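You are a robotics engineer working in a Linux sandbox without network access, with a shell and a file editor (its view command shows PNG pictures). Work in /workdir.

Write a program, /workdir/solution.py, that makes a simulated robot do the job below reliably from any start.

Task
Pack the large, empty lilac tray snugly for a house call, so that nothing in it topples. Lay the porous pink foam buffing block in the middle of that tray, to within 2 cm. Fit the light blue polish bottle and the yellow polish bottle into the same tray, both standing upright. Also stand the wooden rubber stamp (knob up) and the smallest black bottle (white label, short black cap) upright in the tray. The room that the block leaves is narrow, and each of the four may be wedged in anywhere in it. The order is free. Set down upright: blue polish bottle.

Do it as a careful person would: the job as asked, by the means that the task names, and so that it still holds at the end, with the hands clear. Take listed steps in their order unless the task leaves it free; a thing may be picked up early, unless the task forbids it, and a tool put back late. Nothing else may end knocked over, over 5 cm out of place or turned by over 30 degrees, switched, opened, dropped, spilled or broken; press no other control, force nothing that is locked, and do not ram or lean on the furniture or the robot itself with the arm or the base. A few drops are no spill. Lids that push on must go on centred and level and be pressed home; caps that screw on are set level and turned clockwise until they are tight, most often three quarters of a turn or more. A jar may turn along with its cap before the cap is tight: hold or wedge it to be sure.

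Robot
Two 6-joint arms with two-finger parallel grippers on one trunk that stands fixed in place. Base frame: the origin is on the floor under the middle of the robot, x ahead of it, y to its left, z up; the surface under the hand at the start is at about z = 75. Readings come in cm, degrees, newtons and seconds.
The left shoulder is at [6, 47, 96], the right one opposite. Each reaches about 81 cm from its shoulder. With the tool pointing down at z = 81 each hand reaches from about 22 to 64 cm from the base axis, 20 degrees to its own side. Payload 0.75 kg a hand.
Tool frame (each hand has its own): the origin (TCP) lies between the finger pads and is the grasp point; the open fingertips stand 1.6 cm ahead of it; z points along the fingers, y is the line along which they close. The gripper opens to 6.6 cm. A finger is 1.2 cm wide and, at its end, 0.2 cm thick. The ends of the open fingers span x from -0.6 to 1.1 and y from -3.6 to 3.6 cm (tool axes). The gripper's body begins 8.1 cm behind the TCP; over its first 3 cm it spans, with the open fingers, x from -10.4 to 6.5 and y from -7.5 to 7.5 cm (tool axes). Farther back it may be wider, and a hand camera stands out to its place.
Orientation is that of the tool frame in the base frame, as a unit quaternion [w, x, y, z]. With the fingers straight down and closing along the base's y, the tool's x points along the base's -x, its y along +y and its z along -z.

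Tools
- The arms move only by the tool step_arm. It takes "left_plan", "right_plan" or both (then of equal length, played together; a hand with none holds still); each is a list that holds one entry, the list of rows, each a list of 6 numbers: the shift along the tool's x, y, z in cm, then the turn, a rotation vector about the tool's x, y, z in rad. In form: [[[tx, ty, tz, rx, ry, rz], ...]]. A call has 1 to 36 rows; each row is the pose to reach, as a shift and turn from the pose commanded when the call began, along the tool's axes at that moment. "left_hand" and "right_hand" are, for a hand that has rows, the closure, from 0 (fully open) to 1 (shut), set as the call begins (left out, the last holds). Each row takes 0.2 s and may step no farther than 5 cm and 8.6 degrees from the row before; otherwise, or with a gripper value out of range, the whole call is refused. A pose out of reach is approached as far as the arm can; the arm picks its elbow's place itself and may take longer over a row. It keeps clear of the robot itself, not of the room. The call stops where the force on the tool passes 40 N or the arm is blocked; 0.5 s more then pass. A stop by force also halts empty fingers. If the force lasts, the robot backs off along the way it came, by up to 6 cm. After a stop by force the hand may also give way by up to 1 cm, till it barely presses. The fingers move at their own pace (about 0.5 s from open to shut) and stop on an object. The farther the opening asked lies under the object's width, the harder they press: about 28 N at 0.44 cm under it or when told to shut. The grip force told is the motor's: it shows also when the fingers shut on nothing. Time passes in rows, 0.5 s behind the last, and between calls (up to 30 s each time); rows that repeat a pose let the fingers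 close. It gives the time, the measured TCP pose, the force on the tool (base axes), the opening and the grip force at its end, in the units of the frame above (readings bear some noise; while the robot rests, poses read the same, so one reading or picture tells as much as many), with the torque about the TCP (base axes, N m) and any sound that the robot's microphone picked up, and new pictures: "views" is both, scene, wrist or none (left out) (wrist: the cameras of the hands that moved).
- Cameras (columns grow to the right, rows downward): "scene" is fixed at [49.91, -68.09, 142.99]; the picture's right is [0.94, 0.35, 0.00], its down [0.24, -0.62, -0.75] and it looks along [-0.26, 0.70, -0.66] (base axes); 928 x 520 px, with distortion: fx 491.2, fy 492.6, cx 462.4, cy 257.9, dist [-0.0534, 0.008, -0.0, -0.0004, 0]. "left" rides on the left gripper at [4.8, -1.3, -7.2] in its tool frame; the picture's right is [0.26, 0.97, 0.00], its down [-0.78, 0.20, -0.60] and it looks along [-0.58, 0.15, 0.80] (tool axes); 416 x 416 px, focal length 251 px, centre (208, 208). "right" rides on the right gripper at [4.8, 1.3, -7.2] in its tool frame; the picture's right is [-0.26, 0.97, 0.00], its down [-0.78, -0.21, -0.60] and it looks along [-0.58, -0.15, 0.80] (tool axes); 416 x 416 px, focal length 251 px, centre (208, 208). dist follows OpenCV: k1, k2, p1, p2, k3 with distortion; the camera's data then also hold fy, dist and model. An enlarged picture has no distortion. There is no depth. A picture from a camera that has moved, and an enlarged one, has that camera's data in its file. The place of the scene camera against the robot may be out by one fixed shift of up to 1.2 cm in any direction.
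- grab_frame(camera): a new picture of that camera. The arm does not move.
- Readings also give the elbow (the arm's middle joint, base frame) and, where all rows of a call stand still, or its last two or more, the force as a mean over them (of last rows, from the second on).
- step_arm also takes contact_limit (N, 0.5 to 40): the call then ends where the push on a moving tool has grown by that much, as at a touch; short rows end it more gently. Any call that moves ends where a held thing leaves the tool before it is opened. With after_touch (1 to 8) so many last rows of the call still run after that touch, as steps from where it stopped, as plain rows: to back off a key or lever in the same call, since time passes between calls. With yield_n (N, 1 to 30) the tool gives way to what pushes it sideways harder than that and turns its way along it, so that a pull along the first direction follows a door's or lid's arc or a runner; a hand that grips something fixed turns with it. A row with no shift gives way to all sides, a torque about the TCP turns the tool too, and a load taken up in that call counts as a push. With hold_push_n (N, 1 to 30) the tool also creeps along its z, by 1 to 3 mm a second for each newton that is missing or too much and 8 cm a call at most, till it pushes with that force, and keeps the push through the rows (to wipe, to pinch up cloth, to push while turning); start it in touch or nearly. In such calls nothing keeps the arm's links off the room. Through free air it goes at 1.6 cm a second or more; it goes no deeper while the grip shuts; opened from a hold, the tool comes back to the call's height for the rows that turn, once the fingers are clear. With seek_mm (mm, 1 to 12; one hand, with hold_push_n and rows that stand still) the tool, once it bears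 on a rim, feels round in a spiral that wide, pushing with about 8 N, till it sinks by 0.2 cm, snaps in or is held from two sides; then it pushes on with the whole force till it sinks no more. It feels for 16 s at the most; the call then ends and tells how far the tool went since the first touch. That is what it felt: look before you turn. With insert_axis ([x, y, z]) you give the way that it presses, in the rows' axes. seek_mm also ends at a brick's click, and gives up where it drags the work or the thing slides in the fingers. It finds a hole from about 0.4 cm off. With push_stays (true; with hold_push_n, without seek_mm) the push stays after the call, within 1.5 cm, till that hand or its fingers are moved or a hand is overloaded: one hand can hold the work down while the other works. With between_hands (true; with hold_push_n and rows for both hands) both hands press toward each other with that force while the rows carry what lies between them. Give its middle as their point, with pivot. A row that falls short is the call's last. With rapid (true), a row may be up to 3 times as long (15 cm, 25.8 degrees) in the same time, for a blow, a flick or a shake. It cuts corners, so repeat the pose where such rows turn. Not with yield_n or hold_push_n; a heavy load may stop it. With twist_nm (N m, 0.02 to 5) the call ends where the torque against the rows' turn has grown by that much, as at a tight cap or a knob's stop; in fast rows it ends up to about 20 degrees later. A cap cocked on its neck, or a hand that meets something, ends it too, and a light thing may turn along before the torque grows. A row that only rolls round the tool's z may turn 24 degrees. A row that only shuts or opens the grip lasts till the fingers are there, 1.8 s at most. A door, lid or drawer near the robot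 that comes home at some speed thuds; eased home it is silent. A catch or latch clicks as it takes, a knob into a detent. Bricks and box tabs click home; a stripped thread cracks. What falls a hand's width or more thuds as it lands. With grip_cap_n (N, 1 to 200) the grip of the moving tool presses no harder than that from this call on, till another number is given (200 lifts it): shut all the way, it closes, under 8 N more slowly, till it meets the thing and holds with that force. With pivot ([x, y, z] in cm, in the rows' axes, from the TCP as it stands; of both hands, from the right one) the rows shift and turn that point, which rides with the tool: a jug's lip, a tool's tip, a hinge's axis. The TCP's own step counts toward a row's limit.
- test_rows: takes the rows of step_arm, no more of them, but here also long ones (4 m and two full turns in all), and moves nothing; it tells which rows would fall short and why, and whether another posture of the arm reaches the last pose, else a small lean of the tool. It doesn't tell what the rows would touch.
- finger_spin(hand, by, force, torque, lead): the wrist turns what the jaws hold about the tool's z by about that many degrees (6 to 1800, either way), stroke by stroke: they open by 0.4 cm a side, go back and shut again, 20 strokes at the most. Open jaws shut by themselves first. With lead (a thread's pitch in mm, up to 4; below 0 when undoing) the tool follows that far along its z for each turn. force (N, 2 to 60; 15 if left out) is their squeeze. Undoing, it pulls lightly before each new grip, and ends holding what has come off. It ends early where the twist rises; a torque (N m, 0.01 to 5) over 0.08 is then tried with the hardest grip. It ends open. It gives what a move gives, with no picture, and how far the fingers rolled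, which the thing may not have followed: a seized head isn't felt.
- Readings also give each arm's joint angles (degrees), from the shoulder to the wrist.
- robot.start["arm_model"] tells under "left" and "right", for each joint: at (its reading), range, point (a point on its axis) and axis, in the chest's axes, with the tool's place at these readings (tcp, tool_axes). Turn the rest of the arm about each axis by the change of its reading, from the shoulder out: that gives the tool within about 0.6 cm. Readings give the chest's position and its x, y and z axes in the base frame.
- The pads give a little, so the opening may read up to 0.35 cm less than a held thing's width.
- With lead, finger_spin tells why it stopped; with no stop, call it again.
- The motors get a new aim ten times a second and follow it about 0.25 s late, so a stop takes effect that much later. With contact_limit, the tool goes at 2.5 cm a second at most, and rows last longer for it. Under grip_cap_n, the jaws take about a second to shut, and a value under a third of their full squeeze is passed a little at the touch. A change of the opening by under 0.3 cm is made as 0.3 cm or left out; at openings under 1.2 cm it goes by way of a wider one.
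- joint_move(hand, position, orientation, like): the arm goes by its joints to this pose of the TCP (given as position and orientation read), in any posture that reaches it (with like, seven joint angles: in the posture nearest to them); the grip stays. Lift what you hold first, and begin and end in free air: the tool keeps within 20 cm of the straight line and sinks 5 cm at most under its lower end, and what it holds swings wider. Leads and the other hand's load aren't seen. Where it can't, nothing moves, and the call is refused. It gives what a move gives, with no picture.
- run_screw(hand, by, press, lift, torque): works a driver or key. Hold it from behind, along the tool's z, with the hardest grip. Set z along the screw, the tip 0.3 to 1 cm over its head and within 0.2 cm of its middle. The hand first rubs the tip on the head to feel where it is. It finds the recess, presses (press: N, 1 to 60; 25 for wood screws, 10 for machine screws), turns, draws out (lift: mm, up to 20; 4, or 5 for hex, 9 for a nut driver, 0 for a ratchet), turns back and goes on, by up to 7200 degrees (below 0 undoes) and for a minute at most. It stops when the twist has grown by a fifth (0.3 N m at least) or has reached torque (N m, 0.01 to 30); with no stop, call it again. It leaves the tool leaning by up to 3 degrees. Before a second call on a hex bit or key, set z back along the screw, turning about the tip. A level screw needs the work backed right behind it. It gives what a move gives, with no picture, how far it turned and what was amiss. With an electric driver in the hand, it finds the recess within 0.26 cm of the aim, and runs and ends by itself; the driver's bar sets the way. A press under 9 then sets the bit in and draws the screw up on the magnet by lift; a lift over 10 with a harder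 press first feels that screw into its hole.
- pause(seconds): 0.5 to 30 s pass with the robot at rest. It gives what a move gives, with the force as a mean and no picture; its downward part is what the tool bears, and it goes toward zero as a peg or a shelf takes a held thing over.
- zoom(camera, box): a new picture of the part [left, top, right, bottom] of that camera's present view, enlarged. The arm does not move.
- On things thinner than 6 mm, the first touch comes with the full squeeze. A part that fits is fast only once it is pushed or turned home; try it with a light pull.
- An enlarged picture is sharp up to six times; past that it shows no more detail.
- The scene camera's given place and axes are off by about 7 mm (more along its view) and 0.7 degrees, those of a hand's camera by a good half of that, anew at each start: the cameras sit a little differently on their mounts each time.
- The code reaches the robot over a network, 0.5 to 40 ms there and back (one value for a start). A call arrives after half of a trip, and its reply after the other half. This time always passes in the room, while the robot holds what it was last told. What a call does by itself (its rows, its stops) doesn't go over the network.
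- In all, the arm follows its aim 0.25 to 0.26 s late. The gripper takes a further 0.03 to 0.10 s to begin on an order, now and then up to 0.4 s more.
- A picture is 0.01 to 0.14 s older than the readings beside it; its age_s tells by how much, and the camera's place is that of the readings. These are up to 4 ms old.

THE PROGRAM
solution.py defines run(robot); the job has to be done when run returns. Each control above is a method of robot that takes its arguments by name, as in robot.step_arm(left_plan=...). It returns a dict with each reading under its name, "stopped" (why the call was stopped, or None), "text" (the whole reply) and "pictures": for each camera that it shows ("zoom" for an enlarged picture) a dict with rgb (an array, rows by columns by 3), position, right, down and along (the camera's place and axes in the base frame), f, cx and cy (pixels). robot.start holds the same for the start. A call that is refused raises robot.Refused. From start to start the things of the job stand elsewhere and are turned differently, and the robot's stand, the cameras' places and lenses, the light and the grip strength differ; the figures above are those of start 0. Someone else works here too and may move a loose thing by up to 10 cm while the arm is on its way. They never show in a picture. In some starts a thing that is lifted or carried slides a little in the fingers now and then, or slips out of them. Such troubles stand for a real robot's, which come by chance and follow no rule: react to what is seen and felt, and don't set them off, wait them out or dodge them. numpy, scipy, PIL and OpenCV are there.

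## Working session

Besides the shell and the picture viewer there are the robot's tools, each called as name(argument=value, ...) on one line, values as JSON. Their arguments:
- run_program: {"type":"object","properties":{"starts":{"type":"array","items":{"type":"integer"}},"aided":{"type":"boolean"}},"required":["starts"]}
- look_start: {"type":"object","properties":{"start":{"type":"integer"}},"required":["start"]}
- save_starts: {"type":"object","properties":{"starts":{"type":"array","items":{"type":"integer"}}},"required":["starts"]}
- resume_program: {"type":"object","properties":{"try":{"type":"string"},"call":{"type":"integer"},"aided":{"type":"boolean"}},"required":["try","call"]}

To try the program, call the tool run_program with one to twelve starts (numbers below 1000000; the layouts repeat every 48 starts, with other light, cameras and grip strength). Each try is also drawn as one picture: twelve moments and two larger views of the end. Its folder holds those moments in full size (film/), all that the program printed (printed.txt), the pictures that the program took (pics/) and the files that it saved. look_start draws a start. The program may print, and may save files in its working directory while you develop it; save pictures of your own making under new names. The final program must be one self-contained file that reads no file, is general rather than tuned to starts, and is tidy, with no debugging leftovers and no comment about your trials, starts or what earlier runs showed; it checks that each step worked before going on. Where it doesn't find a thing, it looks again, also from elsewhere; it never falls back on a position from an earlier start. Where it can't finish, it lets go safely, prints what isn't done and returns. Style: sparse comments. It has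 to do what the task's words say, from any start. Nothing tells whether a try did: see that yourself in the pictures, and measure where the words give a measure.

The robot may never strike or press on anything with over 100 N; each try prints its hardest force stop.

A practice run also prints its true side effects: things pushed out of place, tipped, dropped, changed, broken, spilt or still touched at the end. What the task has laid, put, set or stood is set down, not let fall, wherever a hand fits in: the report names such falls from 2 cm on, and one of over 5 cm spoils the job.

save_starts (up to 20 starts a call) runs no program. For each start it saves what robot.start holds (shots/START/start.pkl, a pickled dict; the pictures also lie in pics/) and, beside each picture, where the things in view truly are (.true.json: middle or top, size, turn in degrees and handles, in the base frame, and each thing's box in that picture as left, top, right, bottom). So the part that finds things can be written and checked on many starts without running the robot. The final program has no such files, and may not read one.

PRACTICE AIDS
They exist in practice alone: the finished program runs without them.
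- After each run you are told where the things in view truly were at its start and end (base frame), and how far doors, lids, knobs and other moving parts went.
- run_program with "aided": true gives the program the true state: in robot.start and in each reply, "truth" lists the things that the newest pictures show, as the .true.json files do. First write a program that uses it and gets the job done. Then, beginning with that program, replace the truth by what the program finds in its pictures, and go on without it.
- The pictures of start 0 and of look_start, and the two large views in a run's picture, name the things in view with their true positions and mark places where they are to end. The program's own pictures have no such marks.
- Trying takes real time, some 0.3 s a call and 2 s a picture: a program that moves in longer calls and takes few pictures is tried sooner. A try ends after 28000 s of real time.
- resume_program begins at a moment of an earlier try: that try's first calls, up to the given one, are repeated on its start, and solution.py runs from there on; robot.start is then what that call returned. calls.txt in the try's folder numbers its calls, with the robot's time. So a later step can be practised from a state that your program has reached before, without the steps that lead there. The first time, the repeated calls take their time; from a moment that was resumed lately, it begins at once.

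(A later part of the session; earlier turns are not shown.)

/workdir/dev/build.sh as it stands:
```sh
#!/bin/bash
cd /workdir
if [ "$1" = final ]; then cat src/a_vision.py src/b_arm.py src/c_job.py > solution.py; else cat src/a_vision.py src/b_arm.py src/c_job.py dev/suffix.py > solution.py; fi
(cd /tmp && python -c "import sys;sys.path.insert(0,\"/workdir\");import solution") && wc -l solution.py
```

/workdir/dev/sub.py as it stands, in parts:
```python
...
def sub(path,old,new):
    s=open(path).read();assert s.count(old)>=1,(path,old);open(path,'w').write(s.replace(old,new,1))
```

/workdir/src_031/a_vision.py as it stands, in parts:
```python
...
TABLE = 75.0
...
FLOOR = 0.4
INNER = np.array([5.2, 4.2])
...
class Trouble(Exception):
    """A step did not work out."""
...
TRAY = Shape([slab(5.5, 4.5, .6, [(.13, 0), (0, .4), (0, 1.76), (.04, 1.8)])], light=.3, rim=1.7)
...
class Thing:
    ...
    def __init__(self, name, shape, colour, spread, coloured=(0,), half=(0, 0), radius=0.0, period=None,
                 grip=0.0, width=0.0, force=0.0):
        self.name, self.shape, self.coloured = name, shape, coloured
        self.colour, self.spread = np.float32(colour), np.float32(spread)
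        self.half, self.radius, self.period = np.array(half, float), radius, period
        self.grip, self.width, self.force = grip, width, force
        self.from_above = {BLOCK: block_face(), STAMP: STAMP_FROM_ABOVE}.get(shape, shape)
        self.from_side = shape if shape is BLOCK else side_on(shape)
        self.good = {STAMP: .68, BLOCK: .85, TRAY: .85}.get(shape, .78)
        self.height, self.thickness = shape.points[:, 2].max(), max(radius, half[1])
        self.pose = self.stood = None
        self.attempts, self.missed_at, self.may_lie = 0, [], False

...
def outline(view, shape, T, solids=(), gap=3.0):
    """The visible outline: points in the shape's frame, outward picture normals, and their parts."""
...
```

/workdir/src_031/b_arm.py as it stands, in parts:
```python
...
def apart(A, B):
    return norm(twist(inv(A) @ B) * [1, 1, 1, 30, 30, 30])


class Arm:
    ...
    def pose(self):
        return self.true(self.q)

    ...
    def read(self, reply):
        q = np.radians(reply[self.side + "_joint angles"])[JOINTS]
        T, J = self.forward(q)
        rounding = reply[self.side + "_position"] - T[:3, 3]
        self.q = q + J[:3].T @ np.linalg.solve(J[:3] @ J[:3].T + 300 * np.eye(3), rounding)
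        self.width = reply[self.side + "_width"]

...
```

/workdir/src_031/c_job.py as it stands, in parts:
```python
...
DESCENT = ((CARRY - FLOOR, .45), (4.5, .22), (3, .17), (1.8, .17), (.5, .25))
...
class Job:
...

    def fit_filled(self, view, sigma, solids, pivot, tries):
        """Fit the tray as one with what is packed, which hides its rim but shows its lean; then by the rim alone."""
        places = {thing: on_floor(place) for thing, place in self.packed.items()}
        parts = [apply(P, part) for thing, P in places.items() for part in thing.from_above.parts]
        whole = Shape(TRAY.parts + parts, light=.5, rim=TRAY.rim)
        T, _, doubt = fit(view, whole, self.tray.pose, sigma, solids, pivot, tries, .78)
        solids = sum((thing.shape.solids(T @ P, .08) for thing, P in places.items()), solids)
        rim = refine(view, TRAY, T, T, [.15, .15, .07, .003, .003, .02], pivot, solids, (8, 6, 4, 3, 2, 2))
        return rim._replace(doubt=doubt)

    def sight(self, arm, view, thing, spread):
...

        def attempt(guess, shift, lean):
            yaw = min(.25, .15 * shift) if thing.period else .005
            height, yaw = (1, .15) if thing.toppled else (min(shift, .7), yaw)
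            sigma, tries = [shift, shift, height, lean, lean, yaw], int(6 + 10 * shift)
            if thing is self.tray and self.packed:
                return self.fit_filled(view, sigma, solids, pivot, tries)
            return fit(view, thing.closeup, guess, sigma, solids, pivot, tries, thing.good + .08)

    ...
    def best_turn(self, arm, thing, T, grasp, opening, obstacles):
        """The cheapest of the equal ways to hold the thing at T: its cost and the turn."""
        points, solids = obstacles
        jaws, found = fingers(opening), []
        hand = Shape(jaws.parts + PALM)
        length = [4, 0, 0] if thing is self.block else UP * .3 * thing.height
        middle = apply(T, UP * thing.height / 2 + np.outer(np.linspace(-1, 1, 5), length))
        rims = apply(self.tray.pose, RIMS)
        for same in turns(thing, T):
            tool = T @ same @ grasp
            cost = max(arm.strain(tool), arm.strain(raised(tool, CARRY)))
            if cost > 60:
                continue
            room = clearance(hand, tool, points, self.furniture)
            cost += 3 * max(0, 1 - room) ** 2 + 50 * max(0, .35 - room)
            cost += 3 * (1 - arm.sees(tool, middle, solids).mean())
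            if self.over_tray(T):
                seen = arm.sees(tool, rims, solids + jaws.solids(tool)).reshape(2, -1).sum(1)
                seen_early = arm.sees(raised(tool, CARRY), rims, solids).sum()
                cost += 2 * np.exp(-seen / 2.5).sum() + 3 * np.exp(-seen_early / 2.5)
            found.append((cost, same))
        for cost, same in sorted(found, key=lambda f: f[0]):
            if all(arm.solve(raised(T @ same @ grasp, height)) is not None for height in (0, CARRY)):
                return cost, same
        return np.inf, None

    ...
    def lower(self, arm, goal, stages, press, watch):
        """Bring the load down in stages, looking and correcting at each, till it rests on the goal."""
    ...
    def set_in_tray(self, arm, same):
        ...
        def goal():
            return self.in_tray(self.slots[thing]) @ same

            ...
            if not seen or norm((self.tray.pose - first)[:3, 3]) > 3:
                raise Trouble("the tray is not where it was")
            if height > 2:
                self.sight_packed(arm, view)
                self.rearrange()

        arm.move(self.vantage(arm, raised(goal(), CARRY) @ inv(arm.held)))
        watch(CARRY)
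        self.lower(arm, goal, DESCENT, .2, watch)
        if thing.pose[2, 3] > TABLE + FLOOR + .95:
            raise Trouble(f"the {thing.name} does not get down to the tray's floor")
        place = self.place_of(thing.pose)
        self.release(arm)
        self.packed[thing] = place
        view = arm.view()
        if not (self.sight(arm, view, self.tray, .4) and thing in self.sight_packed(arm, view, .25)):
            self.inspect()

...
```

```bash
cd /workdir; export OMP_NUM_THREADS=1; cat dev/sub.py; python - <<'E'
import pickle
D=pickle.load(open('/tmp/drift.pkl','rb'))
for d in D:
    F=[f for f in d[1:] if f[1]==.25]
    if len(F)<3 or d[1][1]<1:continue
    cue=sum(max(min(f[4][:2]),min(f[4][2:]))>=4 for f in F)
    if (cue==0 and not d[0].startswith('035')) or sum(f[3] for f in F)>.6:print(d[0],cue,' '.join(f'{f[0]}:{f[3]:+.2f}' for f in d[1:]),d[1][4],d[-1][4])
E
python - <<'E'
exec(open('dev/sub.py').read())
sub(A,"self.attempts, self.missed_at, self.may_lie = 0, [], False","self.attempts, self.missed_at, self.failed_ways, self.may_lie = 0, [], [], False")
sub(C,'''    def fit_filled(self, view''','''    def corner_only(self, view, solids):
        """Whether no two opposite walls of the tray show, so that the picture does not tell how far off it is."""
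        solids = sum((thing.shape.solids(thing.pose, .08) for thing in self.packed), solids)
        X = outline(view, TRAY, self.tray.pose, solids)[0][:, :2]
        straight = (abs(X) < INNER - .4)[:, ::-1]
        return np.minimum((straight & (X > INNER)).sum(0), (straight & (X < -INNER)).sum(0)).max() < 4

    def fit_filled(self, view''')
sub(C,'''
        def attempt(guess, shift, lean):
            yaw = min(.25, .15 * shift) if thing.period else .005
            height, yaw = (1, .15) if thing.toppled else (min(shift, .7), yaw)
''','''        rise = .015 if thing is self.tray and self.corner_only(view, solids) else .7

        def attempt(guess, shift, lean):
            yaw = min(.25, .15 * shift) if thing.period else .005
            height, yaw = (1, .15) if thing.toppled else (min(shift, rise), yaw)
''')
sub(C,'''                cost += 2 * np.exp(-seen / 2.5).sum() + 3 * np.exp(-seen_early / 2.5)
''','''                cost += 2 * np.exp(-seen / 2.5).sum() + 3 * np.exp(-seen_early / 2.5)
                cost += 4 * sum(np.exp(-(apart(tool, way) / 25) ** 2) for way in thing.failed_ways)
''')
sub(C,'''        self.lower(arm, goal, DESCENT, .2, watch)
        if thing.pose[2, 3] > TABLE + FLOOR + .95:
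            raise Trouble(f"the {thing.name} does not get down to the tray's floor")
''','''        way = goal() @ inv(arm.held)
        try:
            self.lower(arm, goal, DESCENT, .2, watch)
            if thing.pose[2, 3] > TABLE + FLOOR + .95:
                raise Trouble(f"the {thing.name} does not get down to the tray's floor")
        except Trouble:
            thing.failed_ways.append(way)
            raise
''')
E
dev/build.sh; diff -r src_031 src | head -60
```

```text
A,B,C,D='src/a_vision.py','src/b_arm.py','src/c_job.py','dev/suffix.py'
def sub(path,old,new):
    s=open(path).read();assert s.count(old)>=1,(path,old);open(path,'w').write(s.replace(old,new,1))
027_start1984 0 168:-0.80 170:-0.12 172:+0.09 174:-0.02 176:-0.05 178:+0.02 180:-0.00 182:+0.02 184:+0.01 [20, 18, 34, 9] [0, 34, 0, 41]
028_start18192 9 122:-1.04 124:+0.61 126:+0.02 128:-0.02 130:+0.02 132:+0.04 134:+0.04 136:-0.05 138:-0.01 140:-0.02 [8, 32, 14, 32] [9, 34, 27, 64]
028_start42632 0 182:+0.53 184:-0.08 186:+0.01 188:-0.06 190:-0.03 192:-0.01 194:-0.02 [30, 5, 28, 23] [21, 0, 0, 38]
029_start3485 6 122:-0.78 124:+0.82 126:-0.05 128:-0.03 130:-0.03 132:-0.06 134:+0.00 [4, 32, 20, 39] [4, 0, 40, 50]
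029_start80424 7 61:-1.33 63:+0.89 63:+1.13 65:-0.03 67:-0.07 69:-0.01 71:+0.01 73:-0.01 75:-0.02 [29, 5, 19, 34] [0, 14, 46, 53]
029_start80424 0 162:+1.09 166:+0.02 168:+0.05 170:-0.06 170:-0.06 172:+0.04 174:-0.08 174:-0.09 176:+0.02 178:+0.02 180:+0.02 182:+0.01 184:-0.00 [17, 2, 26, 26] [0, 17, 0, 39]
029_start80140 8 168:-1.16 170:+1.23 172:+0.03 174:+0.03 176:-0.01 178:+0.03 180:+0.02 182:+0.01 184:-0.01 [24, 4, 33, 35] [50, 0, 52, 13]
030_start120600 0 272:+0.56 274:-0.04 274:-0.07 276:-0.10 278:+0.37 280:+0.05 282:-0.08 284:-0.06 286:+0.07 288:-0.03 [34, 13, 21, 28] [0, 27, 0, 57]
030_start113258 11 174:+0.25 176:-0.13 178:-0.07 180:-0.03 182:+0.20 184:+0.22 186:+0.21 188:+0.20 190:+0.20 192:+0.02 194:+0.05 196:+0.21 [13, 33, 35, 35] [6, 0, 40, 45]
030_start113258 0 254:-0.15 256:+0.17 258:-0.01 260:+0.00 262:-0.01 264:-0.02 266:-0.01 268:-0.02 270:-0.03 272:-0.02 [5, 29, 23, 20] [0, 23, 0, 27]
031_start24107 0 191:-0.62 193:+0.07 195:-0.05 197:-0.03 199:-0.00 201:+0.01 203:-0.07 [28, 16, 33, 27] [0, 24, 0, 67]
031_start71344 0 162:-0.34 164:-0.11 166:+0.03 168:-0.03 170:-0.01 172:+0.02 174:+0.02 176:-0.01 [19, 17, 43, 11] [0, 34, 0, 46]
031_start120600 0 257:+0.41 259:-0.08 261:-0.00 263:+0.23 265:+0.00 267:-0.04 269:-0.02 271:-0.01 273:-0.01 275:-0.04 277:-0.04 279:+0.00 [15, 19, 17, 33] [0, 31, 0, 56]
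1606 solution.py
diff -r src_031/a_vision.py src/a_vision.py
183c183
<         self.attempts, self.missed_at, self.may_lie = 0, [], False
---
>         self.attempts, self.missed_at, self.failed_ways, self.may_lie = 0, [], [], False
diff -r src_031/c_job.py src/c_job.py
156a157,163
>     def corner_only(self, view, solids):
>         """Whether no two opposite walls of the tray show, so that the picture does not tell how far off it is."""
>         solids = sum((thing.shape.solids(thing.pose, .08) for thing in self.packed), solids)
>         X = outline(view, TRAY, self.tray.pose, solids)[0][:, :2]
>         straight = (abs(X) < INNER - .4)[:, ::-1]
>         return np.minimum((straight & (X > INNER)).sum(0), (straight & (X < -INNER)).sum(0)).max() < 4
> 
170a178
>         rise = .015 if thing is self.tray and self.corner_only(view, solids) else .7
174c182
<             height, yaw = (1, .15) if thing.toppled else (min(shift, .7), yaw)
---
>             height, yaw = (1, .15) if thing.toppled else (min(shift, rise), yaw)
372a381
>                 cost += 4 * sum(np.exp(-(apart(tool, way) / 25) ** 2) for way in thing.failed_ways)
639,641c648,655
<         self.lower(arm, goal, DESCENT, .2, watch)
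<         if thing.pose[2, 3] > TABLE + FLOOR + .95:
<             raise Trouble(f"the {thing.name} does not get down to the tray's floor")
---
>         way = goal() @ inv(arm.held)
>         try:
>             self.lower(arm, goal, DESCENT, .2, watch)
>             if thing.pose[2, 3] > TABLE + FLOOR + .95:
>                 raise Trouble(f"the {thing.name} does not get down to the tray's floor")
>         except Trouble:
>             thing.failed_ways.append(way)
>             raise
```

run_program(starts=[38,518,86,134,1984,42632,80424,71344], aided=true)

```text
start 38: the program ran to its end; ended at 417 s after 233 calls; force stops 0; side effects: none; picture: runs/036_start38/film.png
truly, at the start (base frame, cm): buffing block middle [36.7, -12.9, 76.2], turned 0.0 degrees; swab tray top [26.7, -1.4, 75.4], turned -137.0 degrees; primer bottle middle [32.0, 27.0, 77.4], turned -90.0 degrees; rubber stamp middle [29.8, -32.4, 78.3], turned 83.0 degrees; sky polish bottle middle [40.0, 18.0, 77.4], turned -90.0 degrees; lemon polish bottle middle [40.0, -18.0, 77.4], turned -90.0 degrees; sky brush cap middle [40.0, 18.0, 78.9], turned -90.0 degrees; lemon brush cap middle [40.0, -18.0, 78.9], turned -90.0 degrees; primer brush cap middle [32.0, 27.0, 78.7], turned -90.0 degrees; swab tray middle [26.7, -1.4, 75.9], turned -137.0 degrees; practice nail middle [50.5, -21.5, 78.6], turned 0.0 degrees; practice nail middle [51.1, -26.7, 78.6], turned 0.0 degrees; gold nail stand middle [50.5, -21.5, 76.8], turned 0.0 degrees; practice nail middle [50.5, -31.9, 78.6], turned 0.0 degrees; quilted arm rest middle [60.8, 3.4, 77.2]; silver nail stand middle [51.1, -26.7, 76.8], turned 0.0 degrees
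truly, at the end (base frame, cm): buffing block middle [27.6, -1.8, 76.6], turned -149.0 degrees; swab tray top [26.8, -1.2, 75.4], turned -137.0 degrees; primer bottle middle [26.2, -6.1, 77.8], turned 173.0 degrees; rubber stamp middle [22.5, -1.7, 78.7], turned -137.0 degrees; sky polish bottle middle [25.2, 0.2, 77.8], turned -125.0 degrees; lemon polish bottle middle [28.1, 2.5, 77.8], turned -124.0 degrees; practice nail middle [51.1, -37.1, 78.6], turned 0.0 degrees; practice nail middle [50.5, -31.9, 78.6], turned 0.0 degrees; black nail stand middle [51.1, -37.1, 76.8], turned 0.0 degrees; practice nail middle [51.1, -26.7, 78.6], turned 0.0 degrees; pink nail stand middle [50.5, -31.9, 76.8], turned 0.0 degrees; gel curing lamp middle [57.5, 43.0, 80.0], turned -90.0 degrees; emery board middle [48.8, -54.5, 75.2], turned -88.0 degrees; practice nail middle [50.5, -21.5, 78.6], turned 0.0 degrees; silver nail stand middle [51.1, -26.7, 76.8], turned 0.0 degrees; gold nail stand middle [50.5, -21.5, 76.8], turned 0.0 degrees
truly, parts that move: ninety second button slides from 0 (shut) to 2 (open) mm: -0 at the start, -0 to -0 on the way, -0 at the end; sixty second button slides from 0 (shut) to 2 (open) mm: -0 at the start, -0 to -0 on the way, -0 at the end; thirty second button slides from 0 (shut) to 2 (open) mm: -0 at the start, -0 to -0 on the way, -0 at the end
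Trying again: the tray is not where it was
All five things are in the tray.
[233] END real 596s

start 518: the program ran to its end; ended at 323 s after 196 calls; force stops 0; side effects: none; picture: runs/036_start518/film.png
truly, at the start (base frame, cm): buffing block middle [36.7, -12.9, 76.2], turned 0.0 degrees; swab tray top [26.7, -1.4, 75.4], turned -137.0 degrees; primer bottle middle [32.0, 27.0, 77.4], turned -90.0 degrees; rubber stamp middle [29.8, -32.4, 78.3], turned 83.0 degrees; sky polish bottle middle [40.0, 18.0, 77.4], turned -90.0 degrees; lemon polish bottle middle [40.0, -18.0, 77.4], turned -90.0 degrees; lemon brush cap middle [40.0, -18.0, 78.9], turned -90.0 degrees; swab tray middle [26.7, -1.4, 75.9], turned -137.0 degrees; practice nail middle [50.5, -21.5, 78.6], turned 0.0 degrees; sky brush cap middle [40.0, 18.0, 78.9], turned -90.0 degrees; practice nail middle [51.1, -26.7, 78.6], turned 0.0 degrees; gold nail stand middle [50.5, -21.5, 76.8], turned 0.0 degrees; primer brush cap middle [32.0, 27.0, 78.7], turned -90.0 degrees; silver nail stand middle [51.1, -26.7, 76.8], turned 0.0 degrees; practice nail middle [50.5, -31.9, 78.6], turned 0.0 degrees; pink nail stand middle [50.5, -31.9, 76.8], turned 0.0 degrees
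truly, at the end (base frame, cm): buffing block middle [27.5, -2.1, 76.6], turned 32.0 degrees; swab tray top [26.8, -1.5, 75.4], turned -136.0 degrees; primer bottle middle [26.3, -6.4, 77.8], turned -170.0 degrees; rubber stamp middle [22.4, -2.1, 78.7], turned 44.0 degrees; sky polish bottle middle [25.1, -0.1, 77.8], turned -108.0 degrees; lemon polish bottle middle [28.0, 2.0, 77.8], turned -110.0 degrees; practice nail middle [51.1, -37.1, 78.6], turned 0.0 degrees; practice nail middle [50.5, -31.9, 78.6], turned 0.0 degrees; black nail stand middle [51.1, -37.1, 76.8], turned 0.0 degrees; practice nail middle [51.1, -26.7, 78.6], turned 0.0 degrees; pink nail stand middle [50.5, -31.9, 76.8], turned 0.0 degrees; emery board middle [48.8, -54.5, 75.2], turned -88.0 degrees; practice nail middle [50.5, -21.5, 78.6], turned 0.0 degrees; silver nail stand middle [51.1, -26.7, 76.8], turned 0.0 degrees; gold nail stand middle [50.5, -21.5, 76.8], turned 0.0 degrees; primer brush cap middle [26.3, -6.4, 79.1], turned -170.0 degrees
truly, parts that move: ninety second button slides from 0 (shut) to 2 (open) mm: -0 at the start, -0 to -0 on the way, -0 at the end; sixty second button slides from 0 (shut) to 2 (open) mm: -0 at the start, -0 to -0 on the way, -0 at the end; thirty second button slides from 0 (shut) to 2 (open) mm: -0 at the start, -0 to -0 on the way, -0 at the end
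All five things are in the tray.
[196] END real 494s

start 86: the program ran to its end; ended at 302 s after 187 calls; force stops 0; side effects: none; picture: runs/036_start86/film.png
truly, at the start (base frame, cm): buffing block middle [36.7, -12.9, 76.2], turned 0.0 degrees; swab tray top [26.7, -1.4, 75.4], turned -137.0 degrees; primer bottle middle [32.0, 27.0, 77.4], turned -90.0 degrees; rubber stamp middle [29.8, -32.4, 78.3], turned 83.0 degrees; sky polish bottle middle [40.0, 18.0, 77.4], turned -90.0 degrees; lemon polish bottle middle [40.0, -18.0, 77.4], turned -90.0 degrees; sky brush cap middle [40.0, 18.0, 78.9], turned -90.0 degrees; lemon brush cap middle [40.0, -18.0, 78.9], turned -90.0 degrees; primer brush cap middle [32.0, 27.0, 78.7], turned -90.0 degrees; swab tray middle [26.7, -1.4, 75.9], turned -137.0 degrees; practice nail middle [50.5, -21.5, 78.6], turned 0.0 degrees; practice nail middle [51.1, -26.7, 78.6], turned 0.0 degrees; gold nail stand middle [50.5, -21.5, 76.8], turned 0.0 degrees; practice nail middle [50.5, -31.9, 78.6], turned 0.0 degrees; silver nail stand middle [51.1, -26.7, 76.8], turned 0.0 degrees; quilted arm rest middle [60.8, 3.4, 77.2]
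truly, at the end (base frame, cm): buffing block middle [27.6, -2.1, 76.6], turned 31.0 degrees; swab tray top [26.8, -1.4, 75.4], turned -137.0 degrees; primer bottle middle [26.1, -6.1, 77.8], turned -169.0 degrees; rubber stamp middle [22.5, -1.9, 78.7], turned 44.0 degrees; sky polish bottle middle [25.1, -0.1, 77.8], turned -124.0 degrees; lemon polish bottle middle [28.0, 2.2, 77.8], turned -109.0 degrees; ninety second button middle [52.0, 39.0, 85.0], slid to -0.0 (shut 0.0, open 0.2); sixty second button middle [52.0, 43.0, 85.0], slid to -0.0 (shut 0.0, open 0.2); thirty second button middle [52.0, 47.0, 85.0], slid to -0.0 (shut 0.0, open 0.2); practice nail middle [51.1, -37.1, 78.6], turned 0.0 degrees; practice nail middle [50.5, -31.9, 78.6], turned 0.0 degrees; black nail stand middle [51.1, -37.1, 76.8], turned 0.0 degrees; practice nail middle [51.1, -26.7, 78.6], turned 0.0 degrees; pink nail stand middle [50.5, -31.9, 76.8], turned 0.0 degrees; gel curing lamp middle [57.5, 43.0, 80.0], turned -90.0 degrees; emery board middle [48.8, -54.5, 75.2], turned -88.0 degrees
truly, parts that move: ninety second button slides from 0 (shut) to 2 (open) mm: -0 at the start, -0 to -0 on the way, -0 at the end; sixty second button slides from 0 (shut) to 2 (open) mm: -0 at the start, -0 to -0 on the way, -0 at the end; thirty second button slides from 0 (shut) to 2 (open) mm: -0 at the start, -0 to -0 on the way, -0 at the end; rhinestone box lid turns from 0 (shut) to 115 (open) degrees: -0 at the start, -0 to -0 on the way, -0 at the end
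All five things are in the tray.
[187] END real 461s

start 134: the program ran to its end; ended at 319 s after 191 calls; force stops 0; side effects: none; picture: runs/036_start134/film.png
truly, at the start (base frame, cm): buffing block middle [36.7, -12.9, 76.2], turned 0.0 degrees; swab tray top [26.7, -1.4, 75.4], turned -137.0 degrees; primer bottle middle [32.0, 27.0, 77.4], turned -90.0 degrees; rubber stamp middle [29.8, -32.4, 78.3], turned 83.0 degrees; sky polish bottle middle [40.0, 18.0, 77.4], turned -90.0 degrees; lemon polish bottle middle [40.0, -18.0, 77.4], turned -90.0 degrees; sky brush cap middle [40.0, 18.0, 78.9], turned -90.0 degrees; primer brush cap middle [32.0, 27.0, 78.7], turned -90.0 degrees; swab tray middle [26.7, -1.4, 75.9], turned -137.0 degrees; ninety second button middle [52.0, 39.0, 85.0], slid to -0.0 (shut 0.0, open 0.2); quilted arm rest middle [60.8, 3.4, 77.2]; lemon brush cap middle [40.0, -18.0, 78.9], turned -90.0 degrees; sixty second button middle [52.0, 43.0, 85.0], slid to -0.0 (shut 0.0, open 0.2); thirty second button middle [52.0, 47.0, 85.0], slid to -0.0 (shut 0.0, open 0.2); gel curing lamp middle [57.5, 43.0, 80.0], turned -90.0 degrees; practice nail middle [50.5, -21.5, 78.6], turned 0.0 degrees
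truly, at the end (base frame, cm): buffing block middle [27.6, -2.0, 76.6], turned 32.0 degrees; swab tray top [26.8, -1.4, 75.4], turned -137.0 degrees; primer bottle middle [26.0, -6.3, 77.8], turned -169.0 degrees; rubber stamp middle [22.5, -1.8, 78.7], turned 44.0 degrees; sky polish bottle middle [25.1, 0.0, 77.8], turned -126.0 degrees; lemon polish bottle middle [28.1, 2.3, 77.8], turned -125.0 degrees; ninety second button middle [52.0, 39.0, 85.0], slid to -0.0 (shut 0.0, open 0.2); sixty second button middle [52.0, 43.0, 85.0], slid to -0.0 (shut 0.0, open 0.2); thirty second button middle [52.0, 47.0, 85.0], slid to -0.0 (shut 0.0, open 0.2); practice nail middle [51.1, -37.1, 78.6], turned 0.0 degrees; practice nail middle [50.5, -31.9, 78.6], turned 0.0 degrees; black nail stand middle [51.1, -37.1, 76.8], turned 0.0 degrees; practice nail middle [51.1, -26.7, 78.6], turned 0.0 degrees; pink nail stand middle [50.5, -31.9, 76.8], turned 0.0 degrees; emery board middle [48.8, -54.5, 75.2], turned -88.0 degrees; gel curing lamp middle [57.5, 43.0, 80.0], turned -90.0 degrees
truly, parts that move: ninety second button slides from 0 (shut) to 2 (open) mm: -0 at the start, -0 to -0 on the way, -0 at the end; sixty second button slides from 0 (shut) to 2 (open) mm: -0 at the start, -0 to -0 on the way, -0 at the end; thirty second button slides from 0 (shut) to 2 (open) mm: -0 at the start, -0 to -0 on the way, -0 at the end
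All five things are in the tray.
[191] END real 483s

start 1984: the program ran to its end; ended at 297 s after 183 calls; force stops 0; side effects: none; picture: runs/036_start1984/film.png
truly, at the start (base frame, cm): buffing block middle [38.1, -17.5, 76.2], turned 0.0 degrees; swab tray top [30.6, -5.6, 75.4], turned 50.0 degrees; primer bottle middle [32.0, 22.0, 77.4], turned -90.0 degrees; rubber stamp middle [32.3, -28.2, 78.3], turned 43.0 degrees; sky polish bottle middle [40.0, 13.0, 77.4], turned -90.0 degrees; lemon polish bottle middle [40.0, -23.0, 77.4], turned -90.0 degrees; lemon brush cap middle [40.0, -23.0, 78.9], turned -90.0 degrees; sky brush cap middle [40.0, 13.0, 78.9], turned -90.0 degrees; primer brush cap middle [32.0, 22.0, 78.7], turned -90.0 degrees; swab tray middle [30.6, -5.6, 75.9], turned 50.0 degrees; practice nail middle [50.5, -26.5, 78.6], turned 0.0 degrees; practice nail middle [51.1, -31.7, 78.6], turned 0.0 degrees; practice nail middle [50.5, -36.9, 78.6], turned 0.0 degrees; gold nail stand middle [50.5, -26.5, 76.8], turned 0.0 degrees; silver nail stand middle [51.1, -31.7, 76.8], turned 0.0 degrees; pink nail stand middle [50.5, -36.9, 76.8], turned 0.0 degrees
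truly, at the end (base frame, cm): buffing block middle [31.6, -6.1, 76.6], turned 40.0 degrees; swab tray top [30.7, -5.5, 75.4], turned 50.0 degrees; primer bottle middle [30.6, -10.6, 77.8], turned -42.0 degrees; rubber stamp middle [26.6, -6.6, 78.7], turned 51.0 degrees; sky polish bottle middle [29.0, -4.7, 77.8], turned -86.0 degrees; lemon polish bottle middle [31.5, -1.6, 77.8], turned -43.0 degrees; practice nail middle [50.5, -36.9, 78.6], turned 0.0 degrees; practice nail middle [51.1, -42.1, 78.6], turned 0.0 degrees; practice nail middle [51.1, -31.7, 78.6], turned 0.0 degrees; pink nail stand middle [50.5, -36.9, 76.8], turned 0.0 degrees; practice nail middle [50.5, -26.5, 78.6], turned 0.0 degrees; black nail stand middle [51.1, -42.1, 76.8], turned 0.0 degrees; primer brush cap middle [30.6, -10.6, 79.1], turned -42.0 degrees; silver nail stand middle [51.1, -31.7, 76.8], turned 0.0 degrees; gold nail stand middle [50.5, -26.5, 76.8], turned 0.0 degrees; emery board middle [48.8, -59.5, 75.2], turned -88.0 degrees
truly, parts that move: sixty second button slides from 0 (shut) to 2 (open) mm: -0 at the start, -0 to -0 on the way, -0 at the end; ninety second button slides from 0 (shut) to 2 (open) mm: -0 at the start, -0 to -0 on the way, -0 at the end
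All five things are in the tray.
[183] END real 458s

start 42632: the program ran to its end; ended at 312 s after 197 calls; force stops 0; side effects: none; picture: runs/036_start42632/film.png
truly, at the start (base frame, cm): buffing block middle [35.7, -27.3, 76.2], turned 0.0 degrees; swab tray top [26.1, -8.2, 75.4], turned 44.0 degrees; primer bottle middle [32.0, 22.0, 77.4], turned -90.0 degrees; rubber stamp middle [26.5, -32.9, 78.3], turned -49.0 degrees; sky polish bottle middle [40.0, 13.0, 77.4], turned -90.0 degrees; lemon polish bottle middle [40.0, -23.0, 77.4], turned -90.0 degrees; sky brush cap middle [40.0, 13.0, 78.9], turned -90.0 degrees; lemon brush cap middle [40.0, -23.0, 78.9], turned -90.0 degrees; primer brush cap middle [32.0, 22.0, 78.7], turned -90.0 degrees; swab tray middle [26.1, -8.2, 75.9], turned 44.0 degrees; practice nail middle [50.5, -36.9, 78.6], turned 0.0 degrees; practice nail middle [51.1, -31.7, 78.6], turned 0.0 degrees; practice nail middle [50.5, -26.5, 78.6], turned 0.0 degrees; practice nail middle [51.1, -42.1, 78.6], turned 0.0 degrees; pink nail stand middle [50.5, -36.9, 76.8], turned 0.0 degrees; silver nail stand middle [51.1, -31.7, 76.8], turned 0.0 degrees
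truly, at the end (base frame, cm): buffing block middle [26.8, -9.0, 76.6], turned 55.0 degrees; swab tray top [26.1, -8.3, 75.4], turned 43.0 degrees; primer bottle middle [30.9, -8.0, 77.8], turned -87.0 degrees; rubber stamp middle [26.7, -4.0, 78.7], turned -45.0 degrees; sky polish bottle middle [24.7, -6.7, 77.8], turned -118.0 degrees; lemon polish bottle middle [22.5, -9.4, 77.8], turned -68.0 degrees; thirty second button middle [52.0, 42.0, 85.0], slid to -0.0 (shut 0.0, open 0.2); sixty second button middle [52.0, 38.0, 85.0], slid to -0.0 (shut 0.0, open 0.2); ninety second button middle [52.0, 34.0, 85.0], slid to -0.0 (shut 0.0, open 0.2); practice nail middle [50.5, -36.9, 78.6], turned 0.0 degrees; practice nail middle [51.1, -42.1, 78.6], turned 0.0 degrees; practice nail middle [51.1, -31.7, 78.6], turned 0.0 degrees; pink nail stand middle [50.5, -36.9, 76.8], turned 0.0 degrees; black nail stand middle [51.1, -42.1, 76.8], turned 0.0 degrees; practice nail middle [50.5, -26.5, 78.6], turned 0.0 degrees; silver nail stand middle [51.1, -31.7, 76.8], turned 0.0 degrees
truly, parts that move: thirty second button slides from 0 (shut) to 2 (open) mm: -0 at the start, -0 to -0 on the way, -0 at the end; sixty second button slides from 0 (shut) to 2 (open) mm: -0 at the start, -0 to -0 on the way, -0 at the end; ninety second button slides from 0 (shut) to 2 (open) mm: -0 at the start, -0 to -0 on the way, -0 at the end; rhinestone box lid turns from 0 (shut) to 115 (open) degrees: -0 at the start, -0 to -0 on the way, -0 at the end
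All five things are in the tray.
[197] END real 467s

start 80424: the program ran to its end; ended at 320 s after 185 calls; force stops 0; side effects: none; picture: runs/036_start80424/film.png
truly, at the start (base frame, cm): buffing block middle [27.7, -19.9, 76.2], turned 0.0 degrees; swab tray top [27.8, -3.6, 75.4], turned -77.0 degrees; primer bottle middle [32.0, 27.0, 77.4], turned -90.0 degrees; rubber stamp middle [35.2, -16.7, 78.3], turned 38.0 degrees; sky polish bottle middle [40.0, 18.0, 77.4], turned -90.0 degrees; lemon polish bottle middle [40.0, -18.0, 77.4], turned -90.0 degrees; lemon brush cap middle [40.0, -18.0, 78.9], turned -90.0 degrees; practice nail middle [50.5, -21.5, 78.6], turned 0.0 degrees; sky brush cap middle [40.0, 18.0, 78.9], turned -90.0 degrees; practice nail middle [51.1, -26.7, 78.6], turned 0.0 degrees; gold nail stand middle [50.5, -21.5, 76.8], turned 0.0 degrees; primer brush cap middle [32.0, 27.0, 78.7], turned -90.0 degrees; silver nail stand middle [51.1, -26.7, 76.8], turned 0.0 degrees; swab tray middle [27.8, -3.6, 75.9], turned -77.0 degrees; practice nail middle [50.5, -31.9, 78.6], turned 0.0 degrees; pink nail stand middle [50.5, -31.9, 76.8], turned 0.0 degrees
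truly, at the end (base frame, cm): buffing block middle [28.9, -2.9, 76.6], turned 92.0 degrees; swab tray top [27.8, -3.6, 75.4], turned -77.0 degrees; primer bottle middle [31.7, -6.8, 77.8], turned -70.0 degrees; rubber stamp middle [26.2, -7.6, 78.7], turned 103.0 degrees; sky polish bottle middle [25.8, -4.5, 77.8], turned -106.0 degrees; lemon polish bottle middle [25.5, -0.8, 77.8], turned -61.0 degrees; practice nail middle [51.1, -37.1, 78.6], turned 0.0 degrees; practice nail middle [50.5, -31.9, 78.6], turned 0.0 degrees; black nail stand middle [51.1, -37.1, 76.8], turned 0.0 degrees; practice nail middle [51.1, -26.7, 78.6], turned 0.0 degrees; pink nail stand middle [50.5, -31.9, 76.8], turned 0.0 degrees; practice nail middle [50.5, -21.5, 78.6], turned 0.0 degrees; emery board middle [48.8, -54.5, 75.2], turned -88.0 degrees; silver nail stand middle [51.1, -26.7, 76.8], turned 0.0 degrees; primer brush cap middle [31.7, -6.8, 79.1], turned -70.0 degrees; gold nail stand middle [50.5, -21.5, 76.8], turned 0.0 degrees
truly, parts that move: ninety second button slides from 0 (shut) to 2 (open) mm: -0 at the start, -0 to -0 on the way, -0 at the end; sixty second button slides from 0 (shut) to 2 (open) mm: -0 at the start, -0 to -0 on the way, -0 at the end
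All five things are in the tray.
[185] END real 494s

start 71344: the program ran to its end; ended at 309 s after 193 calls; force stops 0; side effects: none; picture: runs/036_start71344/film.png
truly, at the start (base frame, cm): buffing block middle [38.1, -17.5, 76.2], turned 0.0 degrees; swab tray top [30.6, -5.6, 75.4], turned 50.0 degrees; primer bottle middle [32.0, 22.0, 77.4], turned -90.0 degrees; rubber stamp middle [32.3, -28.2, 78.3], turned 43.0 degrees; sky polish bottle middle [40.0, 13.0, 77.4], turned -90.0 degrees; lemon polish bottle middle [40.0, -23.0, 77.4], turned -90.0 degrees; sky brush cap middle [40.0, 13.0, 78.9], turned -90.0 degrees; primer brush cap middle [32.0, 22.0, 78.7], turned -90.0 degrees; lemon brush cap middle [40.0, -23.0, 78.9], turned -90.0 degrees; swab tray middle [30.6, -5.6, 75.9], turned 50.0 degrees; practice nail middle [50.5, -26.5, 78.6], turned 0.0 degrees; practice nail middle [51.1, -31.7, 78.6], turned 0.0 degrees; gold nail stand middle [50.5, -26.5, 76.8], turned 0.0 degrees; practice nail middle [50.5, -36.9, 78.6], turned 0.0 degrees; silver nail stand middle [51.1, -31.7, 76.8], turned 0.0 degrees; pink nail stand middle [50.5, -36.9, 76.8], turned 0.0 degrees
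truly, at the end (base frame, cm): buffing block middle [31.5, -6.1, 76.6], turned 39.0 degrees; swab tray top [30.6, -5.6, 75.4], turned 50.0 degrees; primer bottle middle [30.6, -10.5, 77.8], turned -129.0 degrees; rubber stamp middle [26.4, -6.5, 78.7], turned 50.0 degrees; sky polish bottle middle [28.8, -4.5, 77.8], turned -88.0 degrees; lemon polish bottle middle [31.3, -1.9, 77.8], turned -106.0 degrees; practice nail middle [50.5, -36.9, 78.6], turned 0.0 degrees; practice nail middle [51.1, -42.1, 78.6], turned 0.0 degrees; practice nail middle [51.1, -31.7, 78.6], turned 0.0 degrees; pink nail stand middle [50.5, -36.9, 76.8], turned 0.0 degrees; practice nail middle [50.5, -26.5, 78.6], turned 0.0 degrees; black nail stand middle [51.1, -42.1, 76.8], turned 0.0 degrees; primer brush cap middle [30.6, -10.5, 79.1], turned -129.0 degrees; silver nail stand middle [51.1, -31.7, 76.8], turned 0.0 degrees; gold nail stand middle [50.5, -26.5, 76.8], turned 0.0 degrees; emery board middle [48.8, -59.5, 75.2], turned -88.0 degrees
truly, parts that move: ninety second button slides from 0 (shut) to 2 (open) mm: -0 at the start, -0 to -0 on the way, -0 at the end; sixty second button slides from 0 (shut) to 2 (open) mm: -0 at the start, -0 to -0 on the way, -0 at the end
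All five things are in the tray.
[193] END real 488s
```

```bash
cd /workdir; n=$(grep -n TROUBLE runs/036_start38/trace.txt | head -1 | cut -d: -f1); sed -n "$((n-24)),$((n+4))p" runs/036_start38/trace.txt | grep -v -E "room|sight_load" | cut -c1-170; echo; n=$(grep -n "PLAN black" runs/036_start518/trace.txt | tail -1 | cut -d: -f1); sed -n "$n,$((n+70))p" runs/036_start518/trace.txt | grep -E "move|sight tray|packed black|DONE" | cut -c1-150;  for s in 38 86 134 1984 42632 80424 71344; do grep "packed black" runs/036_start$s/trace.txt | tail -1; done
```

```text
[132   244s]    fit fit_filled whole m=0.71 n=162 d [ 0.06  0.   -0.06] rot [-0.1  1.4 -0.6]
[132   244s]    fit sight tray m=0.71 d [ 0.12  0.04 -0.1 ] rot [-0.1  1.4 -0.2] doubt 0.078 0.005
[132   244s]    fit sight_packed buffing block m=0.70 n=75 d [-0.02 -0.   -0.  ] rot [-0.   0.   0.2]
[133   247s]   move r [22.22 -1.73 78.4 ] miss [ 0.08  0.02 -0.05] w 1.9
[134   247s]    fit fit_filled whole m=0.71 n=185 d [-0.03 -0.02 -0.01] rot [-0.3  0.8 -0.2]
[134   247s]    fit sight tray m=0.72 d [-0.01  0.01 -0.03] rot [-0.3  0.8  0.1] doubt 0.013 0.004
[134   247s]    fit fit_filled whole m=0.73 n=183 d [-0.03 -0.02 -0.03] rot [-0.4  1.  -0.2]
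[134   247s]    fit sight tray m=0.71 d [-0.01  0.01 -0.04] rot [-0.4  1.   0. ] doubt 0.078 0.004
[134   247s]    fit sight_packed buffing block m=0.87 n=86 d [-0.01 -0.04 -0.  ] rot [-0.   0.  -0.5]
[135   250s]   move r [22.33 -1.68 77.2 ] miss [-0.05 -0.15 -0.05] w 1.9
[136   250s]    fit fit_filled whole m=0.78 n=199 d [-0.02 -0.03 -0.  ] rot [-0.   0.4 -0.3]
[136   250s]    fit sight tray m=0.67 d [-0.01 -0.02 -0.  ] rot [-0.   0.4 -0.2] doubt 0.013 0.004
[136   250s]    fit fit_filled whole m=0.78 n=199 d [-0.02 -0.03 -0.01] rot [-0.1  0.5 -0.3]
[136   250s]    fit sight tray m=0.68 d [-0.01 -0.03 -0.01] rot [-0.1  0.5 -0.3] doubt 0.078 0.004
[137   253s]   move r [22.36 -1.69 75.9 ] miss [0.05 0.26 0.23] w 1.9
[138   253s]    fit fit_filled whole m=0.77 n=231 d [-0.04  0.01 -0.  ] rot [-0.   0.1 -0.1]
[138   253s]    fit sight tray m=0.64 d [-0.02  0.05 -0.02] rot [0.  0.1 0.4] doubt 0.013 0.003
[138   253s]    fit fit_filled whole m=0.77 n=231 d [-0.04  0.01 -0.  ] rot [-0.   0.1 -0.1]
[138   253s]    fit sight tray m=0.67 d [-0.02  0.07 -0.02] rot [-0.   0.1  0.6] doubt 0.078 0.004
[138   253s] TROUBLE the tray is not where it was {'buf': ([27.5, -2.0, 76.6], 0), 'bla': ([32.0, 27.0, 77.4], 0), 'sta': ([22.5, -1.6, 79.5], 1), 'blu': ([25.1, 0.0, 77.
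[140   258s]   move r [22.4  -1.42 85.2 ] miss [ 0.13 -0.05 -0.12] w 1.9
[141   258s] PLAN stamp right at [22.58 -1.5  85.03] tilt 0 reach/roll None spot [ 29.81 -32.27  75.  ] there [28.47  0.57]
[142   263s]   move r [ 29.81 -32.27  85.2 ] miss [0.14 0.29 0.52] w 1.9

[165   276s]   move l [27.87  5.89 85.6 ] miss [ 0.01  0.02 -0.52] w 1.55
[166   276s]    fit sight tray m=0.91 d [-0.75  0.28 -0.35] rot [-0.4  2.1 -0.4] doubt 0.060 0.004
[167   280s]   move l [25.68 -5.73 85.2 ] miss [0.12 0.12 0.06] w 1.55
[168   280s]    fit sight tray m=0.99 d [ 0.59 -0.16 -0.  ] rot [ 0.5 -0.3  0.4] doubt 0.014 0.007
[169   282s]   move l [26.22 -6.04 85.2 ] miss [-0.12  0.27 -0.22] w 1.55
[170   282s]    fit sight tray m=1.00 d [ 0.01 -0.01  0.01] rot [-0.  0.  0.] doubt 0.009 0.007
[171   284s]   move l [26.23 -6.04 79.9 ] miss [ 0.12 -0.35  0.09] w 1.55
[172   284s]    fit sight tray m=0.97 d [-0.17  0.    0.  ] rot [ 1.5  1.3 -0.3] doubt 0.011 0.006
[173   285s]   move l [26.29 -6.28 79.9 ] miss [-0.01  0.04 -0.07] w 1.55
[174   285s]    fit sight tray m=0.98 d [0.02 0.04 0.  ] rot [-0.3 -0.3 -0. ] doubt 0.008 0.005
[175   287s]   move l [26.25 -6.18 78.4 ] miss [ 0.04 -0.06  0.06] w 1.55
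[176   287s]    fit sight tray m=0.95 d [-0.05  0.01 -0.01] rot [0.8 0.5 0. ] doubt 0.007 0.003
[177   289s]   move l [26.28 -6.28 77.2 ] miss [ 0.09 -0.19  0.23] w 1.55
[178   289s]    fit sight tray m=0.93 d [-0.08  0.01 -0.01] rot [0.4 0.3 0.2] doubt 0.004 0.002
[179   291s]   move l [26.26 -6.34 77.2 ] miss [-0.15  0.12 -0.12] w 1.55
[180   291s]    fit sight tray m=0.96 d [ 0.03 -0.02 -0.  ] rot [ 0.   0.1 -0. ] doubt 0.003 0.002
[181   293s]   move l [26.3  -6.36 77.2 ] miss [-0.04  0.09 -0.03] w 1.55
[182   293s]    fit sight tray m=0.95 d [ 0.03  0.01 -0.  ] rot [ 0.  0. -0.] doubt 0.002 0.002
[183   295s]   move l [26.33 -6.35 75.9 ] miss [ 0.03 -0.03 -0.03] w 1.55
[184   295s]    fit sight tray m=0.94 d [-0.08  0.04  0.  ] rot [-0.1 -0.  -0.1] doubt 0.002 0.001
[185   297s]   move l [26.24 -6.3  75.2 ] miss [ 0.14 -0.22  0.46] w 1.55
[186   297s]    fit sight tray m=0.93 d [-0.04 -0.06 -0.  ] rot [-0.   0.1  0.4] doubt 0.002 0.001
[188   302s]   move l [26.37 -6.35 87.78] miss [ 0.1   0.09 -0.07] w 2.56
[189   303s]   move l [25.43 -1.27 87.78] miss [ 0.19 -0.04  0.41] w 2.56
[191   305s]    fit sight tray m=0.84 d [ 0.14 -0.28  0.29] rot [-0.4 -0.1  0.1] doubt 0.006 0.004
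[191   305s]    fit sight tray m=0.99 d [ 0.12 -0.24  0.22] rot [-3.1 -1.9 -0.4] doubt 0.078 0.002
[191   305s]    fit sight_packed black bottle m=0.90 n=52 d [ 0.06 -0.2   0.  ] rot [ 0. -0. -0.]
[191   305s] DONE skew [array([-2.2,  1.8,  0.1]), array([-1.2, -0.6, -0. ])] shift [ 0.27 -0.28] real 481s
[232   411s]    fit sight_packed black bottle m=0.77 n=46 d [-0.02 -0.03 -0.  ] rot [-0.  0.  0.]
[186   295s]    fit sight_packed black bottle m=0.81 n=46 d [-0.01 -0.1   0.  ] rot [-0. -0. -0.]
[190   304s]    fit sight_packed black bottle m=0.56 n=49 d [-0.15  0.2   0.  ] rot [-0.  0. -0.]
[182   292s]    fit sight_packed black bottle m=0.85 n=49 d [ 0.01 -0.   -0.  ] rot [-0. -0. -0.]
[196   306s]    fit sight_packed black bottle m=0.84 n=50 d [-0.07 -0.06 -0.  ] rot [0. 0. 0.]
[184   314s]    fit sight_packed black bottle m=0.86 n=44 d [-0.05 -0.03 -0.  ] rot [-0. -0.  0.]
[192   302s]    fit sight_packed black bottle m=0.84 n=49 d [ 0.   -0.01  0.  ] rot [-0.  0. -0.]
```

```bash
cd /workdir; python - <<'E'
import glob,re,numpy as np
R=[]
for b in('027','028','029','030','031','035','036'):
  for p in glob.glob(f'runs/{b}_*/trace.txt'):
    w=None
    for l in open(p):
        m=re.match(r'\[ *(\d+).*fit fit_filled whole m=([\d.]+)',l)
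        if m:w=float(m[2])
        m=re.match(r'\[ *(\d+).*fit sight tray m=([\d.]+) d \[(.*?)\] rot \[(.*?)\] doubt',l)
        if m and w is not None:R.append((p.split('/')[1],int(m[1]),w,float(m[2]),np.array(m[3].split(),float),np.array(m[4].split(),float)));w=None
print(len(R),np.percentile([r[3] for r in R],[.5,1,2,5,25,50]))
seen=set()
for r in sorted(R,key=lambda r:r[3]):
    if r[3]<.7 and r[:2] not in seen:seen.add(r[:2]);print(*r)
E
```

```text
2795 [0.67  0.72  0.78  0.847 0.95  0.97 ]
028_start91645 129 0.31 0.18 [-0.34  0.37  0.21] [ 0.5  0.8 -2.6]
030_start110029 225 0.32 0.28 [0.33 0.27 0.42] [ 0.5 -0.3  0.6]
031_start110029 147 0.35 0.3 [0.26 0.22 0.48] [ 0.6 -0.4  1. ]
036_start80424 162 0.4 0.4 [-0.23  0.02  0.  ] [ 0.1  0.5 -0.3]
030_start120600 274 0.4 0.45 [-0.28  0.01 -0.04] [ 0.   0.6 -0.4]
030_start100713 191 0.8 0.61 [ 0.77 -0.11 -1.08] [-0.9  0.2 -2.9]
036_start38 138 0.77 0.64 [-0.02  0.05 -0.02] [0.  0.1 0.4]
035_start38 144 0.73 0.65 [ 0.02  0.01 -0.  ] [-0.  -0.   0.2]
035_start38 142 0.73 0.66 [-0.06  0.03 -0.  ] [-0.1  0.2 -0.1]
036_start38 132 0.65 0.67 [ 0.12  0.05 -0.05] [ 0.2  0.5 -0.1]
036_start38 136 0.78 0.67 [-0.01 -0.02 -0.  ] [-0.   0.4 -0.2]
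027_start83537 70 0.72 0.68 [ 0.27  0.33 -0.03] [-0.2  0.2  1. ]
035_start38 146 0.73 0.68 [0.01 0.08 0.01] [ 0.1  0.  -0. ]
035_start38 140 0.75 0.69 [-0.01  0.04 -0.01] [-0.3 -0.1 -0.1]
```

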